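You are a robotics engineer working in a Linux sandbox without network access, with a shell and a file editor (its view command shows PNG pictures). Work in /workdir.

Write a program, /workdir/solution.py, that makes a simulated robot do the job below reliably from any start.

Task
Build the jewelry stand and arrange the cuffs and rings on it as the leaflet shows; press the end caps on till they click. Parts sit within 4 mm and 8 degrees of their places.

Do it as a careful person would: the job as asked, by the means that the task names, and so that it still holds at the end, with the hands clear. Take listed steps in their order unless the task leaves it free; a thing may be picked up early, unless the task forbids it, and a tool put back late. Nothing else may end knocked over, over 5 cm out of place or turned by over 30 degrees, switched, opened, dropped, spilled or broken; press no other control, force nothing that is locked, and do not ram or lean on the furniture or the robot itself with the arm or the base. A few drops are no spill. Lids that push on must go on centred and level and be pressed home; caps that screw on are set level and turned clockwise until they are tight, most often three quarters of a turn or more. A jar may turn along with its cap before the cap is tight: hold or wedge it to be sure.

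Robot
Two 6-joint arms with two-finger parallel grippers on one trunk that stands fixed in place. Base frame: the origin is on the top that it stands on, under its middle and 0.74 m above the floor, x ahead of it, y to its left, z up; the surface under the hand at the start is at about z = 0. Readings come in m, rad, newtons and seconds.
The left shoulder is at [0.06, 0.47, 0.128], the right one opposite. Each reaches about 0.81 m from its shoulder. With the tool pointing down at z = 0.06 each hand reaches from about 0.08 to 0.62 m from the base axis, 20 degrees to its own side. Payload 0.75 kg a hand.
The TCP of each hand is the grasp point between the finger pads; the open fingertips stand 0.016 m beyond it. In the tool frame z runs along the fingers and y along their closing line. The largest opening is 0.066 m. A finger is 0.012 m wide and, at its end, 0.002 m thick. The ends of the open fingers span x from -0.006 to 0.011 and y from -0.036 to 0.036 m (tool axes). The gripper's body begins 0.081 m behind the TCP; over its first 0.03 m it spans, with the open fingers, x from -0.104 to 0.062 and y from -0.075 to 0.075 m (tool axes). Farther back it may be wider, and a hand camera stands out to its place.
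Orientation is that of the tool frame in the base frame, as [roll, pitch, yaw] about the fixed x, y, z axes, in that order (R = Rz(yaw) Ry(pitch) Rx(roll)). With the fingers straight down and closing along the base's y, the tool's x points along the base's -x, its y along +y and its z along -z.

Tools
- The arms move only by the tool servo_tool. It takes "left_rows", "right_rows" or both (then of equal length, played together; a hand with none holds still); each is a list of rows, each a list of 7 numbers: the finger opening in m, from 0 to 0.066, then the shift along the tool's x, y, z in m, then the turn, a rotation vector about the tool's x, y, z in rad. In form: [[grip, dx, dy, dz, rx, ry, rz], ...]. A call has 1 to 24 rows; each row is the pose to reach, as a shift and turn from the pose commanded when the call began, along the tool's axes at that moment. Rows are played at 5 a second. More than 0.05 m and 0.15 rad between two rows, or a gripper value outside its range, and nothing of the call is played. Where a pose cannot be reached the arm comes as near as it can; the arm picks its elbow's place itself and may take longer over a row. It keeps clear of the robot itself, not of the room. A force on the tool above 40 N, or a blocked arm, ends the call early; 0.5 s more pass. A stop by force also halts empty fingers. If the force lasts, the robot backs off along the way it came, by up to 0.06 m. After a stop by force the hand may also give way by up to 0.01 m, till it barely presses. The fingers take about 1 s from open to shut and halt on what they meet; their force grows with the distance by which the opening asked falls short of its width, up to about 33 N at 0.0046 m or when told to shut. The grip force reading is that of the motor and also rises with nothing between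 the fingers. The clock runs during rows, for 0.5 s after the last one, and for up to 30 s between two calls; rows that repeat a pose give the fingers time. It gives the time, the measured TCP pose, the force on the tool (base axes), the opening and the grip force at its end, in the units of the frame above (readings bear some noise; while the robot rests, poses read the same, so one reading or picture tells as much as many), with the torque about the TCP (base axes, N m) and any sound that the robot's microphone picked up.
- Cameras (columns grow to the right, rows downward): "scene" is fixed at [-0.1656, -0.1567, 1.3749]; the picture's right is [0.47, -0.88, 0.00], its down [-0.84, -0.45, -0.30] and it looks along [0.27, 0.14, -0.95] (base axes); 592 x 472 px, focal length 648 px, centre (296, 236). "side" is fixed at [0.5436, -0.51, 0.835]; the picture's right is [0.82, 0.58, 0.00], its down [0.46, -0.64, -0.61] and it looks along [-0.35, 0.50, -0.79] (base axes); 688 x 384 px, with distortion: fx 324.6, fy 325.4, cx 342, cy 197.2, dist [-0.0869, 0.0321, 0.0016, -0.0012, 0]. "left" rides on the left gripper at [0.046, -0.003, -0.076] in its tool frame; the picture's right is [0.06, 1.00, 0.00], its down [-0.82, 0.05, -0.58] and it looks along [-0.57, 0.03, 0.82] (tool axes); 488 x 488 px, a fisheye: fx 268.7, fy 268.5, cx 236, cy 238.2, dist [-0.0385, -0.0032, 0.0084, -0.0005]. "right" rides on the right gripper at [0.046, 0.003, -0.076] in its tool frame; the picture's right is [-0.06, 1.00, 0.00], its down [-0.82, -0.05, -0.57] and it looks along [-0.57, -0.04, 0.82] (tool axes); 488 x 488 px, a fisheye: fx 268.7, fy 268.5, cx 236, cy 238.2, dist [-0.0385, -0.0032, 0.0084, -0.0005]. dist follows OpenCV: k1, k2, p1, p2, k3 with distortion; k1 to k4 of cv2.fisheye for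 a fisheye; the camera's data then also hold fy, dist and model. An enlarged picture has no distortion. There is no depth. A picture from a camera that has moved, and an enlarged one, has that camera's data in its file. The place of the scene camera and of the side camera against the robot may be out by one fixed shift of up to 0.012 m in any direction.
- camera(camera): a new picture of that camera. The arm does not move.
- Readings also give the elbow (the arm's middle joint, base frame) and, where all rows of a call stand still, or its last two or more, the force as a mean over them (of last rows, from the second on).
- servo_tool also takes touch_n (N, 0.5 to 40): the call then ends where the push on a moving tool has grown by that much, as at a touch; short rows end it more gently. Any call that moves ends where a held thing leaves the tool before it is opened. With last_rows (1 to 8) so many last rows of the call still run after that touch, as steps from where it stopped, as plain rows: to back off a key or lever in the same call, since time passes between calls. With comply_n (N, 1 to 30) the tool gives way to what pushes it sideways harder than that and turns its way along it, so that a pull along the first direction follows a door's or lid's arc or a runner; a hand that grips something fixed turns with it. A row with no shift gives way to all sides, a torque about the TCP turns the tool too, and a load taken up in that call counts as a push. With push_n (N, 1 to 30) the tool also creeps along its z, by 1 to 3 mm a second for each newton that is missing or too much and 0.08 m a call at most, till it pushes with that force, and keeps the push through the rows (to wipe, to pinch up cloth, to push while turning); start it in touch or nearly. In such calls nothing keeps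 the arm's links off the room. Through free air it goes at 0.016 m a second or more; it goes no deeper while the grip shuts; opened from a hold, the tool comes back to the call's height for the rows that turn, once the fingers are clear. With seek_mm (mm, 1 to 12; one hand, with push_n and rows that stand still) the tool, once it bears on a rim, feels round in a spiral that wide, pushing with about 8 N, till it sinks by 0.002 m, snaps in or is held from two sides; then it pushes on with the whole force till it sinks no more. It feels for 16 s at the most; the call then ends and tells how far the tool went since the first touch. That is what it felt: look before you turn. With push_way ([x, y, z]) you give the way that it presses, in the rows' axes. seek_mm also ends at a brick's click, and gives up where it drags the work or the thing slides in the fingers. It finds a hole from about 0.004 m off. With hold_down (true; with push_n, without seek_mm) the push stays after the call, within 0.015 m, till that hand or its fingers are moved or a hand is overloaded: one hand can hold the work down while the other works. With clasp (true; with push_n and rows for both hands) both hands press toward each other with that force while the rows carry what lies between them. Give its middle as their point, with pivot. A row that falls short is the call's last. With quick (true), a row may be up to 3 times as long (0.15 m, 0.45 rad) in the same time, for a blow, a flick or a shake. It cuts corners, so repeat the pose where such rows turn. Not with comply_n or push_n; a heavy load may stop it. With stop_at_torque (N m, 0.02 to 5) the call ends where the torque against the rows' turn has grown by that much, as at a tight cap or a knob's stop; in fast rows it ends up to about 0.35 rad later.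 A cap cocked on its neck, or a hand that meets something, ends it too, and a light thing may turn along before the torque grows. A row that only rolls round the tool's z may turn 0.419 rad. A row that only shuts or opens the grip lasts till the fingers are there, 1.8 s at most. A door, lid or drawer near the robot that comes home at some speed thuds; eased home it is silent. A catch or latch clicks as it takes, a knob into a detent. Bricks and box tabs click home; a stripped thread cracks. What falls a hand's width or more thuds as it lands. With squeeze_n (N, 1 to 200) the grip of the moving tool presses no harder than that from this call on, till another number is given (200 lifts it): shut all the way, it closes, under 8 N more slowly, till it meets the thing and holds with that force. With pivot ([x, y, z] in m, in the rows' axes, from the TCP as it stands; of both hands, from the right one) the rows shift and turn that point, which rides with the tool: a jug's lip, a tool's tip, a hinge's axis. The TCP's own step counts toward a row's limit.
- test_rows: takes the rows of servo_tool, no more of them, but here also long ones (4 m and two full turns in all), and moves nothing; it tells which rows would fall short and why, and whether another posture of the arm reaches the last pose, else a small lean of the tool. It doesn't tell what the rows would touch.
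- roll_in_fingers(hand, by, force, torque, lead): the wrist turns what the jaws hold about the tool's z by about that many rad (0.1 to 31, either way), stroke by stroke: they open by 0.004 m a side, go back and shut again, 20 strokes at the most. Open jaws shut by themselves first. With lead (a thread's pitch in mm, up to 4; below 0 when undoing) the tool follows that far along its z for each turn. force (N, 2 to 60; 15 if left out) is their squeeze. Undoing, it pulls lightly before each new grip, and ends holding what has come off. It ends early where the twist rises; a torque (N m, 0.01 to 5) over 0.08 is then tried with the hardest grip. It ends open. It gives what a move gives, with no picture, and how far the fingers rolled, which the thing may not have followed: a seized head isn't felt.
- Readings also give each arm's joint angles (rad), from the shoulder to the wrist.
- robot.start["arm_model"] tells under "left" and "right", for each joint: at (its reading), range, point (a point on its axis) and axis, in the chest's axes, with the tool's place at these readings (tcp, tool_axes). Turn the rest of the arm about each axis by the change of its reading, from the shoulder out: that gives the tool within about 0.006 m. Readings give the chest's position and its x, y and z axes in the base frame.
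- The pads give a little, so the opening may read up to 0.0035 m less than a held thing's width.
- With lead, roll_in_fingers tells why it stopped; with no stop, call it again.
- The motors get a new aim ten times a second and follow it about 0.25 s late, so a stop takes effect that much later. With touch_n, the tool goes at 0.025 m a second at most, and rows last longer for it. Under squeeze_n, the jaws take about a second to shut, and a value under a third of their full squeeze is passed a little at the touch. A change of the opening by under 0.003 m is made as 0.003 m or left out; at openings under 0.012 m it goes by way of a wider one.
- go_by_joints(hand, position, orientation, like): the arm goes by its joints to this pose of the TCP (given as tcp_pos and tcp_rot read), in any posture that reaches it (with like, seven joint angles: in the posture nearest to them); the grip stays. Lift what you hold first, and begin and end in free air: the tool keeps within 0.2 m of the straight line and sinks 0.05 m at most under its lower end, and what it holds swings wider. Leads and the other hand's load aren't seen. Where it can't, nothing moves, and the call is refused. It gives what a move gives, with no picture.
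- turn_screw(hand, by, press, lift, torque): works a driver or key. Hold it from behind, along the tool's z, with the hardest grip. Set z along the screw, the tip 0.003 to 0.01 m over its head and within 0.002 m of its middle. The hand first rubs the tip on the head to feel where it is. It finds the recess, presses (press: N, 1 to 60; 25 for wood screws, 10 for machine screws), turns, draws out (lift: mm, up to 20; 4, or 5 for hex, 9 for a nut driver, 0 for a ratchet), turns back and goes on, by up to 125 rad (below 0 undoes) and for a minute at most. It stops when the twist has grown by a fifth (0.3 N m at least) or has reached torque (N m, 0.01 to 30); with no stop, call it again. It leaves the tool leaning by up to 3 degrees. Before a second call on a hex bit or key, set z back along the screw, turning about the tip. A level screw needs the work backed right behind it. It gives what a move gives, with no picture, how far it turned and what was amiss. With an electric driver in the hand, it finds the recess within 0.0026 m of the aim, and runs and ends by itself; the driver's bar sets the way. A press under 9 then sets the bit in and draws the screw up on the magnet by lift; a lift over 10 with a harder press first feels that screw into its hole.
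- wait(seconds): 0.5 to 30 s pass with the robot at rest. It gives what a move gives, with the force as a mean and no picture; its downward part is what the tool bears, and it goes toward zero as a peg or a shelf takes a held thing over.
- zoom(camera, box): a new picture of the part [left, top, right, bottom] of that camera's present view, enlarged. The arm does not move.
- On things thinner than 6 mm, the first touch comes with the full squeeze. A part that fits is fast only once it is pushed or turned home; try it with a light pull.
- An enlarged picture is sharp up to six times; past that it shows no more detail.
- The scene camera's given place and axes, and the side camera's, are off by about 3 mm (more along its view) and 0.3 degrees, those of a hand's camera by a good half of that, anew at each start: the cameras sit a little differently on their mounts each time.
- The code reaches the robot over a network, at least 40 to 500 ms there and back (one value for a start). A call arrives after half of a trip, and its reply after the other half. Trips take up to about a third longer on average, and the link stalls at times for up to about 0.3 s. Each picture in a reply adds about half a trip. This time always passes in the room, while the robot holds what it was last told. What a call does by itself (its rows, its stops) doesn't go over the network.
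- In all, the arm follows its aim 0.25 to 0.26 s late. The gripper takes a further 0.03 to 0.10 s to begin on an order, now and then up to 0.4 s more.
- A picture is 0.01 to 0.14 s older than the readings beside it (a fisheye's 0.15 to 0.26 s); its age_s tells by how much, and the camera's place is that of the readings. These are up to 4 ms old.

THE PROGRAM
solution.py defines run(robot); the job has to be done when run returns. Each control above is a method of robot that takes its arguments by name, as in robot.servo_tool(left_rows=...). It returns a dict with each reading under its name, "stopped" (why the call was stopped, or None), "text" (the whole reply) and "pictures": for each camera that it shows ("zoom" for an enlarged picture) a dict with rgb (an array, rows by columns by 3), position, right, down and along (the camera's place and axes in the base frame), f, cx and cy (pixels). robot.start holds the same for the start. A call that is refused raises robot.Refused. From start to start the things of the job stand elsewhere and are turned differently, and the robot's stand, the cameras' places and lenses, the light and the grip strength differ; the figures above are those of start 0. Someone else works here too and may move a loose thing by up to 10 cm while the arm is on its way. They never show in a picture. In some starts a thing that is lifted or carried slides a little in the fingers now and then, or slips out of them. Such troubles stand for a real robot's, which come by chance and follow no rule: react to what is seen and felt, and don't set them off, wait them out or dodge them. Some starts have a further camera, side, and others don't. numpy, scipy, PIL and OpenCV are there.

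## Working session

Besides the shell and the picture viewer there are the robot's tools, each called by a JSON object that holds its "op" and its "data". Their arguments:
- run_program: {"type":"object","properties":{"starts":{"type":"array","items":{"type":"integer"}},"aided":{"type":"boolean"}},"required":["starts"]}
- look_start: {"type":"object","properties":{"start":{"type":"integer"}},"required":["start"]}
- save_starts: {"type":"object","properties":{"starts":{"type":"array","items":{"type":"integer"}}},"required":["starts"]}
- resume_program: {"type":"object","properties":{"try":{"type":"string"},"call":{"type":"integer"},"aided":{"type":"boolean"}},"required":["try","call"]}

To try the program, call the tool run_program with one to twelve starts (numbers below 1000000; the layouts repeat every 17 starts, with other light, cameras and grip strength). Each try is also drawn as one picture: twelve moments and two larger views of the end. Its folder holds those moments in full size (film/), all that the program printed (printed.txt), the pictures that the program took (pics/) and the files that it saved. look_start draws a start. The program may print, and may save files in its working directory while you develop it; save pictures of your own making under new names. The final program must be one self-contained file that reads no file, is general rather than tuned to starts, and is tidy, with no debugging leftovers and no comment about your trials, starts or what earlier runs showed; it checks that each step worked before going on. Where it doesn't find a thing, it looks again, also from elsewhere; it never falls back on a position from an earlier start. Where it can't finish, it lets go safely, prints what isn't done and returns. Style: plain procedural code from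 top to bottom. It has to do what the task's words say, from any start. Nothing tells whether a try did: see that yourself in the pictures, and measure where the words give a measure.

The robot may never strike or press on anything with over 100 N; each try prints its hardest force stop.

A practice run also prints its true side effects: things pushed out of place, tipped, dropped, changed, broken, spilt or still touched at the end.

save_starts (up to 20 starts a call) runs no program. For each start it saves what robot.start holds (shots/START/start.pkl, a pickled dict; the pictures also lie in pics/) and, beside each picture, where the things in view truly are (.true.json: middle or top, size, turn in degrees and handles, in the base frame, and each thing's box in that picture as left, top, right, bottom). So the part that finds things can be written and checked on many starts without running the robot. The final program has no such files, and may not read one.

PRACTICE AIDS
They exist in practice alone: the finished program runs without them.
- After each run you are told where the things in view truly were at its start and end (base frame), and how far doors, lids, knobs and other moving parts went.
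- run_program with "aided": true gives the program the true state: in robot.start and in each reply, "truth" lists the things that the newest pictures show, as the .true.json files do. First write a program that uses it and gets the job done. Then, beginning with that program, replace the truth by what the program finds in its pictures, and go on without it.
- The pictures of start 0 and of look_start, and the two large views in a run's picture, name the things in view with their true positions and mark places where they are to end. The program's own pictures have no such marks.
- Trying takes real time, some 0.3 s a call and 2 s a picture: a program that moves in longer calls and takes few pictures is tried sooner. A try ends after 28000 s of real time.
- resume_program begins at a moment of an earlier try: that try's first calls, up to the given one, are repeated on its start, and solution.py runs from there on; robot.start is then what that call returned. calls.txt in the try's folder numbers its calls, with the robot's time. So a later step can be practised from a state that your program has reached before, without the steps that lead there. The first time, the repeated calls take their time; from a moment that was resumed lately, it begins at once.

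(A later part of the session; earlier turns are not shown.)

```bash
cd /workdir && ls && wc -l src/*.py && cat build.sh && cat src/a_geometry.py src/b_world.py
```

```text
__pycache__
ba.pkl
ba.py
build.sh
cal0.py
cal1.py
col.py
dev.py
e3.py
ed.py
fg.py
found.pkl
g1.py
g2.py
geo0.py
hop.py
i1.py
i2.py
i3.py
i4.py
i5.py
kin0.py
lag.py
lf.py
lg.sh
mont.py
ob.py
ob2.py
pics
pv.py
rect.py
res.sh
runs
sh.pkl
sh.py
shots
solution.py
src
src_015
st.py
start0
tp.py
tq.py
ts.py
v
   196 src/a_geometry.py
   143 src/b_world.py
   355 src/c_vision.py
   205 src/d_arm.py
    46 src/e1.py
    26 src/e2.py
   192 src/e_plan.py
   193 src/f_look.py
   406 src/g_job.py
    33 src/k.py
    33 src/x1.py
   168 src/z_debug.py
  1996 total
#!/bin/bash
# build.sh [extra pieces...]
cd /workdir/src; cat a_geometry.py b_world.py c_vision.py d_arm.py e_plan.py f_look.py g_job.py $(for p in "$@"; do echo $p.py; done) > ../solution.py; cd ..; python3 -m py_compile solution.py && wc -l solution.py
"""Builds the jewelry stand of the leaflet and arranges the cuffs and rings on it.

Poses are 4 x 4 matrices in the plate's frame: the origin lies on the table under the middle of the
base plate, x points to the leaflet, y to the left and z up. Lengths are in metres.
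"""
import cv2
import numpy as np
from numpy.linalg import inv, norm
from scipy.spatial.distance import cdist
from scipy.spatial.transform import Rotation

MM = 0.001
DEG = np.pi / 180
X, Y, Z = np.eye(3)
DOWN = np.diag([-1.0, 1.0, -1.0])
RANDOM = np.random.default_rng(0)


# ------------------------------------------------------------------------------------------ poses

def rot(axis, angle):
    """Turn about the x, y or z axis (0, 1, 2); takes arrays of angles too."""
    angle = np.asarray(angle, float)
    R = np.zeros(angle.shape + (3, 3))
    i, j = (axis + 1) % 3, (axis + 2) % 3
    R[..., axis, axis] = 1
    R[..., i, i] = R[..., j, j] = np.cos(angle)
    R[..., j, i] = np.sin(angle)
    R[..., i, j] = -np.sin(angle)
    return R


def pose(place=(0, 0, 0), R=np.eye(3)):
    place, R = np.asarray(place, float), np.asarray(R, float)
    T = np.zeros(np.broadcast_shapes(place.shape[:-1], R.shape[:-2]) + (4, 4))
    T[..., :3, :3], T[..., :3, 3], T[..., 3, 3] = R, place, 1
    return T


def at(x, y, z, yaw=0):
    """Pose from millimetres and degrees."""
    return pose(np.array([x, y, z]) * MM, rot(2, yaw * DEG))


def apply(T, points):
    return points @ np.swapaxes(T[..., :3, :3], -1, -2) + (T[..., None, :3, 3] if T.ndim > 2 else T[:3, 3])


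def moved(T, step):
    """T shifted by step[:3] and turned about its own origin by the rotation vector step[3:]."""
    step = np.asarray(step, float)
    return pose(T[..., :3, 3] + step[..., :3], Rotation.from_rotvec(step[..., 3:]).as_matrix() @ T[..., :3, :3])


def step_to(T, goal):
    """The step that moved() needs to get from T to goal."""
    return np.r_[goal[:3, 3] - T[:3, 3], Rotation.from_matrix(goal[:3, :3] @ T[:3, :3].T).as_rotvec()]


def raised(T, height):
    return pose(np.multiply.outer(height, Z)) @ T


def unit(v):
    return v / (norm(v, axis=-1, keepdims=True) + 1e-15)


def dot(a, b):
    return (a * b).sum(-1)


def spread(shift, turn):
    """Covariance of a pose from standard deviations in millimetres and degrees (one or three each)."""
    return np.diag(np.r_[np.ones(3) * shift * MM, np.ones(3) * turn * DEG] ** 2)


def carried(covariance, offset):
    """The covariance of a rigid body's pose, taken at a point that lies at an offset."""
    lever = np.eye(6)
    lever[:3, 3:] = np.cross(offset, np.eye(3))
    return lever @ covariance @ lever.T


# ----------------------------------------------------------------------------------------- shapes

def loft(rings, closed=False, pitch=2.5):
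    """Solid through a series of vertex rings (mm), with points along its edges and on its faces."""
    V = np.array(list(rings) + ([rings[0]] if closed else []), float) * MM
    quads = np.stack([V[:-1], np.roll(V[:-1], -1, 1), np.roll(V[1:], -1, 1), V[1:]], 2).reshape(-1, 4, 3)
    if not closed:
        quads = np.concatenate([quads, V[:1, ::-1], V[-1:]])
    area = np.cross(quads[:, 2] - quads[:, 0], quads[:, 3] - quads[:, 1])
    quads, area = quads[norm(area, axis=1) > 1e-10], area[norm(area, axis=1) > 1e-10]
    if dot(area, quads[:, 0]).sum() < 0:
        quads, area = quads[:, ::-1], -area
    normals = unit(area)
    owners = {}
    for face, corners in enumerate(np.rint(quads * 1e7).astype(int).tolist()):
        for k in range(4):
            owners[tuple(corners[k - 1]), tuple(corners[k])] = face, k
    edges = []
    for (a, b), (face, k) in owners.items():
        if a < b and (b, a) in owners and normals[face] @ normals[owners[b, a][0]] < 0.9999:
            start, run = quads[face, k - 1], quads[face, k] - quads[face, k - 1]
            count = max(1, round(norm(run) / (pitch * MM)))
            edges += [(start + run * (i + 0.5) / count, run / count, normals[face], normals[owners[b, a][0]])
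                      for i in range(count)]
    points, along, left, right = np.swapaxes(edges, 0, 1)
    sides = np.cross(normals[:, None], np.roll(quads, -1, 1) - quads)
    planes = np.concatenate([normals[:, None], sides], 1)
    faces = RANDOM.choice(len(quads), 160, p=norm(area, axis=1) / norm(area, axis=1).sum())
    skin = (RANDOM.dirichlet(np.ones(4), 160)[..., None] * quads[faces]).sum(1)
    return dict(points=points, along=along, left=left, right=right, sharp=dot(left, right) < 0.85,
                planes=planes, offsets=dot(planes, quads[:, [0, 0, 1, 2, 3]]),
                skin=skin, skin_normals=normals[faces], radius=norm(V, axis=2).max())


def lathe(profile, axis=2, start=0, end=360, steps=36):
    """Solid of revolution from (radius, height) pairs in mm."""
    order = [0, 1, 2] if axis == 2 else [2, 0, 1]
    angles = np.linspace(start, end, steps + 1) * DEG
    rings = [[np.array([r * np.cos(a), r * np.sin(a), h])[order] for r, h in profile] for a in angles]
    return loft(rings[:-1], True) if end - start == 360 else loft(rings)


def stack(levels):
    """Solid from rectangles (half length x, half length y, height) in mm."""
    return loft([[(x, y, z), (-x, y, z), (-x, -y, z), (x, -y, z)] for x, y, z in levels])


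def fork(levels):
    """U-shaped solid from (half thickness, outer y, outer z, inner y, inner z) down one prong, in mm."""
    return loft([[(t, s * y, z), (-t, s * y, z), (-t, s * v, w), (t, s * v, w)]
                 for s, prong in ((1, levels), (-1, levels[::-1])) for t, y, z, v, w in prong])


def hidden(shape, T, points, eye):
    """Which points the shape at pose T hides from the eye."""
    rays, origin = (points - eye) @ T[:3, :3], (eye - T[:3, 3]) @ T[:3, :3]
    near = np.flatnonzero(origin @ origin - (unit(rays) @ origin) ** 2 < shape["radius"] ** 2)
    result = np.zeros(len(points), bool)
    if not len(near):
        return result
    heights = shape["planes"] @ origin - shape["offsets"]
    facing = heights[:, 0] > 0
    rates = shape["planes"][facing] @ rays[near].T
    reach = heights[facing, :1] / np.maximum(-rates[:, 0], 1e-12)
    inside = (heights[facing, 1:, None] + reach[:, None] * rates[:, 1:] >= 0).all(1)
    result[near] = (inside & (reach < 1 - 0.5 * MM / norm(rays[near], axis=1))).any(0)
    return result


def unhidden(points, eye, blockers):
    seen = np.ones(len(points), bool)
    for shape, T in blockers:
        seen &= ~hidden(shape, T, points, eye)
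    return seen


def outline(shape, T, eye, blockers=()):
    """The bits of edge that the eye sees: middles, spans and, on the silhouette, the way outward."""
    pick, outward = np.arange(len(shape["points"])), 0 * shape["points"]
    if "planes" in shape:
        rays = (eye - T[:3, 3]) @ T[:3, :3] - shape["points"]
        left, right = dot(rays, shape["left"]) > 0, dot(rays, shape["right"]) > 0
        pick, outward = pick[(left != right) | left & shape["sharp"]], shape["left"] + shape["right"]
        outward[left == right] = 0
        blockers = [(shape, T), *blockers]
    pick = pick[unhidden(apply(T, shape["points"][pick]), eye, blockers)]
    return apply(T, shape["points"][pick]), shape["along"][pick] @ T[:3, :3].T, outward[pick] @ T[:3, :3].T


def lines(paths, pitch):
    """Edges that lie on no modelled solid, from paths of corners in mm."""
    edges = []
    for path in paths:
        for a, b in zip(np.array(path[:-1], float), np.array(path[1:], float)):
            count = max(1, round(norm(b - a) / pitch))
            edges += [(a + (b - a) * (i + 0.5) / count, (b - a) / count) for i in range(count)]
    points, along = np.swapaxes(edges, 0, 1) * MM
    return dict(points=points, along=along)


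def lattice(xs, ys, zs):
    """Points in mm on a grid; each axis is given as (first, last, count)."""
    return np.stack(np.meshgrid(*(np.linspace(*span) for span in (xs, ys, zs))), -1).reshape(-1, 3) * MM


def rectangle(x, y, length, width, z):
    return [(x + i * length / 2, y + j * width / 2, z) for i, j in ((1, 1), (-1, 1), (-1, -1), (1, -1), (1, 1))]


def circle(x, y, diameter, z, steps):
    return [(x + diameter / 2 * np.cos(a), y + diameter / 2 * np.sin(a), z)
            for a in np.linspace(0, 2 * np.pi, steps + 1)]



# -------------------------------------------------------------------------------------- the world

def solid(x, y, z, size, R=np.eye(3)):
    """An obstacle in mm: a box of three half sizes, or a cylinder of radius and half length."""
    return pose(np.array([x, y, z]) * MM, R), np.array(size) * MM


def ground_block(x, y, length, width, top):
    return solid(x, y, top / 2, (length / 2, width / 2, top / 2))


PLATE_TOP, SOCKET_FLOOR, POCKET_FLOOR, STAND_X = 29, 16, 14, 35
BLOCKS = [(0, 0, 150, 230, PLATE_TOP), (75, 227.5, 60, 125, 27), (75, -207.5, 40, 100, 27)]
GROUND = [ground_block(72.5, 0, 521, 776, 9)] + [ground_block(*block) for block in BLOCKS]
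GROUND += [ground_block(x, y, 8, 12, 13) for x in (-30.5, 1.2) for y in (185.2, 305.3)]
LEAFLET = pose(np.array([129, 0, 9]) * MM, rot(1, 29 * DEG)) @ at(10, 0, 170)
SOCKETS, CONE_HOLES, RECESS = [(STAND_X, -86), (STAND_X, 86)], [(-42, -25), (-42, -80)], (-36, 60)
UPRIGHT_STORE, CONE_STORE = [(75, 190), (75, 265)], [(75, -180), (75, -235)]
FIXTURE = lines(
    [rectangle(*block) for block in BLOCKS] + [rectangle(72.5, 0, 509, 764, 9)]
    + [rectangle(x, y, 37.6, 17.6, PLATE_TOP) for x, y in SOCKETS]
    + [rectangle(x, y, 37.6, 17.6, 27) for x, y in UPRIGHT_STORE]
    + [circle(x, y, 16.2, PLATE_TOP, 16) for x, y in CONE_HOLES] + [circle(*RECESS, 52.6, PLATE_TOP, 36)], 5)
SCREENS = [(stack([(length / 2 - 1, width / 2 - 1, 9), (length / 2 - 1, width / 2 - 1, top - 0.2)]), at(x, y, 0))
           for x, y, length, width, top in BLOCKS] + [(stack([(12, 215, -170), (12, 215, 175)]), LEAFLET)]

WALLS = [solid(465, 0, 300, (100, 900, 600)), solid(0, 735, 300, (900, 100, 600))]

ON_SIDE, ON_FACE, OVER = rot(0, np.pi / 2), rot(1, np.pi / 2), rot(0, np.pi)
HALF_TURN = np.array([np.eye(3), rot(2, np.pi)])
ROUND = rot(2, np.arange(24) * 15 * DEG)

# Each kind of part: its shape, its hull as obstacles, the turns that leave it the same, the ways it can
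# lie (the usual one first, each with the range and step of its heading in degrees), the pockets that it
# may stand in, and its holds (closing axis, width, height on the part, how far the tips may reach past).
KINDS = dict(
    upright=dict(shape=fork([(7.9, 17.9, 54.9, 7.2, 54.9), (7.9, 17.9, 52.7, 5, 52.7),
                             (7.9, 17.9, -53.7, 5, 22.9), (7.9, 16.7, -54.9, 5, 22.9)]),
                 hull=[solid(0, 0, 0, (8, 18, 55))], same=HALF_TURN,
                 lies=[(np.eye(3), 180, 10), (ON_FACE, 360, 6), (ON_SIDE, 360, 6), (OVER, 180, 10)],
                 pockets=[at(x, y, POCKET_FLOOR + 55, 90) for x, y in UPRIGHT_STORE],
                 holds=[("y", 36, 30, (8, 2)), ("y", 36, 10, (8, 2)), ("x", 16, 10, (8, 2))]),
    bar=dict(shape=lathe([(0, -92.7), (3.9, -92.7), (3.9, -76), (16, -76), (16, 76), (3.9, 76), (3.9, 92.7),
                          (0, 92.7)], axis=0),
             hull=[solid(0, 0, 0, (16, 76), ON_FACE), solid(0, 0, 0, (4, 93), ON_FACE)],
             same=np.array([R @ S for R in rot(0, np.arange(24) * 15 * DEG) for S in HALF_TURN]),
             lies=[(np.eye(3), 180, 4)], holds=[("y", 32, 0, (11, 6))]),
    cap=dict(shape=stack([(0, 0, 7), (10.7, 20.7, 7), (10.7, 20.7, -7), (8.4, 18.4, -7), (8.4, 18.4, 2), (0, 0, 2)]),
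             hull=[solid(0, 0, 0, (11, 21, 7))], same=HALF_TURN,
             lies=[(np.eye(3), 180, 10), (OVER, 180, 10), (ON_FACE, 360, 12), (ON_SIDE, 360, 15)],
             holds=[("x", 22, 0, (4.5, 3, 1)), ("y", 42, 0, (4.5, 3, 1))]),
    cuff=dict(shape=lathe([(28, -7.8), (28, 7.8), (25.5, 7.8), (25.5, -7.8)], axis=0, start=-43, end=223, steps=38),
              hull=[solid(0, 0, 0, (28, 8), ON_FACE)], same=HALF_TURN,
              lies=[(np.eye(3), 180, 7.5), (ON_FACE, 360, 15), (OVER, 180, 7.5)], holds=[("y", 56, 0, (8, 3))]),
    cone=dict(shape=lathe([(0, -33), (6.5, -33), (7.5, -32), (7.5, 11), (1.9, 33), (0, 33)], steps=24),
              hull=[solid(0, 0, 0, (7.5, 33))], same=ROUND, lies=[(ON_FACE, 360, 10), (np.eye(3), 1, 1)],
              pockets=[at(x, y, POCKET_FLOOR + 33) for x, y in CONE_STORE], holds=[("y", 15, 0, (8, 2))]),
    ring=dict(shape=lathe([(10.9, -4.5), (10.9, 4.5), (9.1, 4.5), (9.1, -4.5)]),
              hull=[solid(0, 0, 0, (11, 4.5))], same=np.r_[ROUND, ROUND @ OVER],
              lies=[(np.eye(3), 1, 1), (ON_FACE, 180, 15)], holds=[("y", 22, 0, (2.7, 1.2, -0.3))]),
    dish=dict(shape=lathe([(0, -13), (25, -13), (25, 12.3), (22, 12.3), (22, -9.5), (0, -9.5)]),
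              hull=[solid(0, 0, 0, (25, 13))], same=ROUND,
              lies=[(np.eye(3), 1, 1), (OVER, 1, 1), (ON_FACE, 360, 15)], holds=[("y", 50, 4, (5, 2, 0))]))

# Each colour: a path in the plane of (red against green, yellow against blue), its width, and the
# range of its brightness against that of the mat.
COLOURS = dict(
    walnut=([(0.27, 0.25), (0.48, 0.6)], 0.07, (0.0, 1.6)),
    velvet=([(0.28, 0.0), (0.8, 0.0)], 0.08, (0.3, 1.6)),
    gold=([(0.0, 0.3), (0.14, 0.62), (0.24, 0.8), (0.4, 1.35)], 0.08, (0.0, 9)),
    teal=([(-0.35, -0.17), (-1.4, -0.7)], 0.12, (0.0, 9)),
    green=([(-0.3, -0.1), (-0.3, 0.1), (-0.85, 0.2)], 0.12, (0.0, 9)),
    red=([(0.5, 0.15), (0.9, 0.45), (1.4, 0.65)], 0.13, (0.0, 9)),
    pink=([(0.14, 0.02), (0.6, 0.13)], 0.06, (0.8, 9)),
    black=([(-0.02, -0.12), (0.13, 0.16)], 0.06, (0.0, 0.65)),
    silver=([(-0.04, -0.1), (0.15, 0.22)], 0.06, (0.85, 9)))

# The parts, the most striking ones first.
PARTS = ["velvet bar", "pink dish", "teal cuff", "green ring", "red ring", "walnut upright", "walnut upright",
         "walnut cone", "walnut cone", "gold cuff", "gold cap", "gold cap", "gold ring", "black cuff",
         "silver cuff", "silver ring"]

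# The leaflet's steps in their order: the part, its place, how far above that (mm) it first meets
# something, and the earlier steps whose parts it goes onto.
STEPS = ([("walnut upright", at(x, y, SOCKET_FLOOR + 55, 90), 13, []) for x, y in SOCKETS]
         + [("velvet bar", at(STAND_X, 0, 98, 90), 44, [0, 1])]
         + [("gold cap", at(x, y, 124, 90), 9, [k]) for k, (x, y) in enumerate(SOCKETS)]
         + [(colour + " cuff", at(STAND_X, y, 88.5, 90), 45, [2])
            for colour, y in (("gold", 54), ("silver", 18), ("black", -18), ("teal", -54))]
         + [("walnut cone", at(x, y, SOCKET_FLOOR + 33), 13, []) for x, y in CONE_HOLES]
         + [(colour + " ring", at(*CONE_HOLES[k], PLATE_TOP + z), 57.5 - z, [9 + k])
            for colour, k, z in (("gold", 0, 4.5), ("silver", 1, 4.5), ("red", 0, 13.5), ("green", 1, 13.5))]
         + [("pink dish", at(*RECESS, SOCKET_FLOOR + 13), 13, [])])


def distance(obstacle, points):
    """Signed distance of points from an obstacle."""
    T, size = obstacle
    d = np.abs((points - T[:3, 3]) @ T[:3, :3])
    if len(size) == 2:
        d = np.stack([np.hypot(d[..., 0], d[..., 1]), d[..., 2]], -1)
    d = d - size
    return norm(np.maximum(d, 0), axis=-1) + np.minimum(d.max(-1), 0)


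def hull(part, T=None):
    return [((part["pose"] if T is None else T) @ place, size) for place, size in part["hull"]]


def blockers_of(parts, but=None):
    return SCREENS + [(part["shape"], part["pose"]) for part in parts if part is not but and part["pose"] is not None]


def ground_height(points, inset=MM):
    height = np.zeros(points.shape[:-1])
    for T, size in GROUND:
        height[(np.abs(points[..., :2] - T[:2, 3]) < size[:2] - inset).all(-1)] = 2 * size[2]
    return height


def set_down(shape, T, height):
    """T shifted up or down so that the lowest point of the shape is at this height."""
    return raised(T, height - apply(T, shape["points"])[:, 2].min())


def settled(shape, T, inset):
    """T tilted and lowered as the shape would come to rest on the steps of the ground."""
    points = shape["points"][::1 + len(shape["points"]) // 800]
    tilts = np.array([(0, 0, 0, a, b, 0) for a in (0, -1, 1, -2, 2) for b in (0, -1, 1, -2, 2)], float)
    for size in (8, 8, 4, 2, 1, 0.5):
        trials = moved(T, tilts * size * DEG)
        places = apply(trials, points)
        lifts = (ground_height(places, inset) - places[..., 2]).max(1)
        T = raised(trials[lifts.argmin()], lifts.min())
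    return T


def nearest_alike(part, T, wanted):
    """Of the poses in which the part looks as it does at T, the one that is turned least from wanted."""
    turns = T[:3, :3] @ part["same"]
    return pose(T[:3, 3], turns[dot(turns, wanted[:3, :3]).sum(1).argmax()])
```

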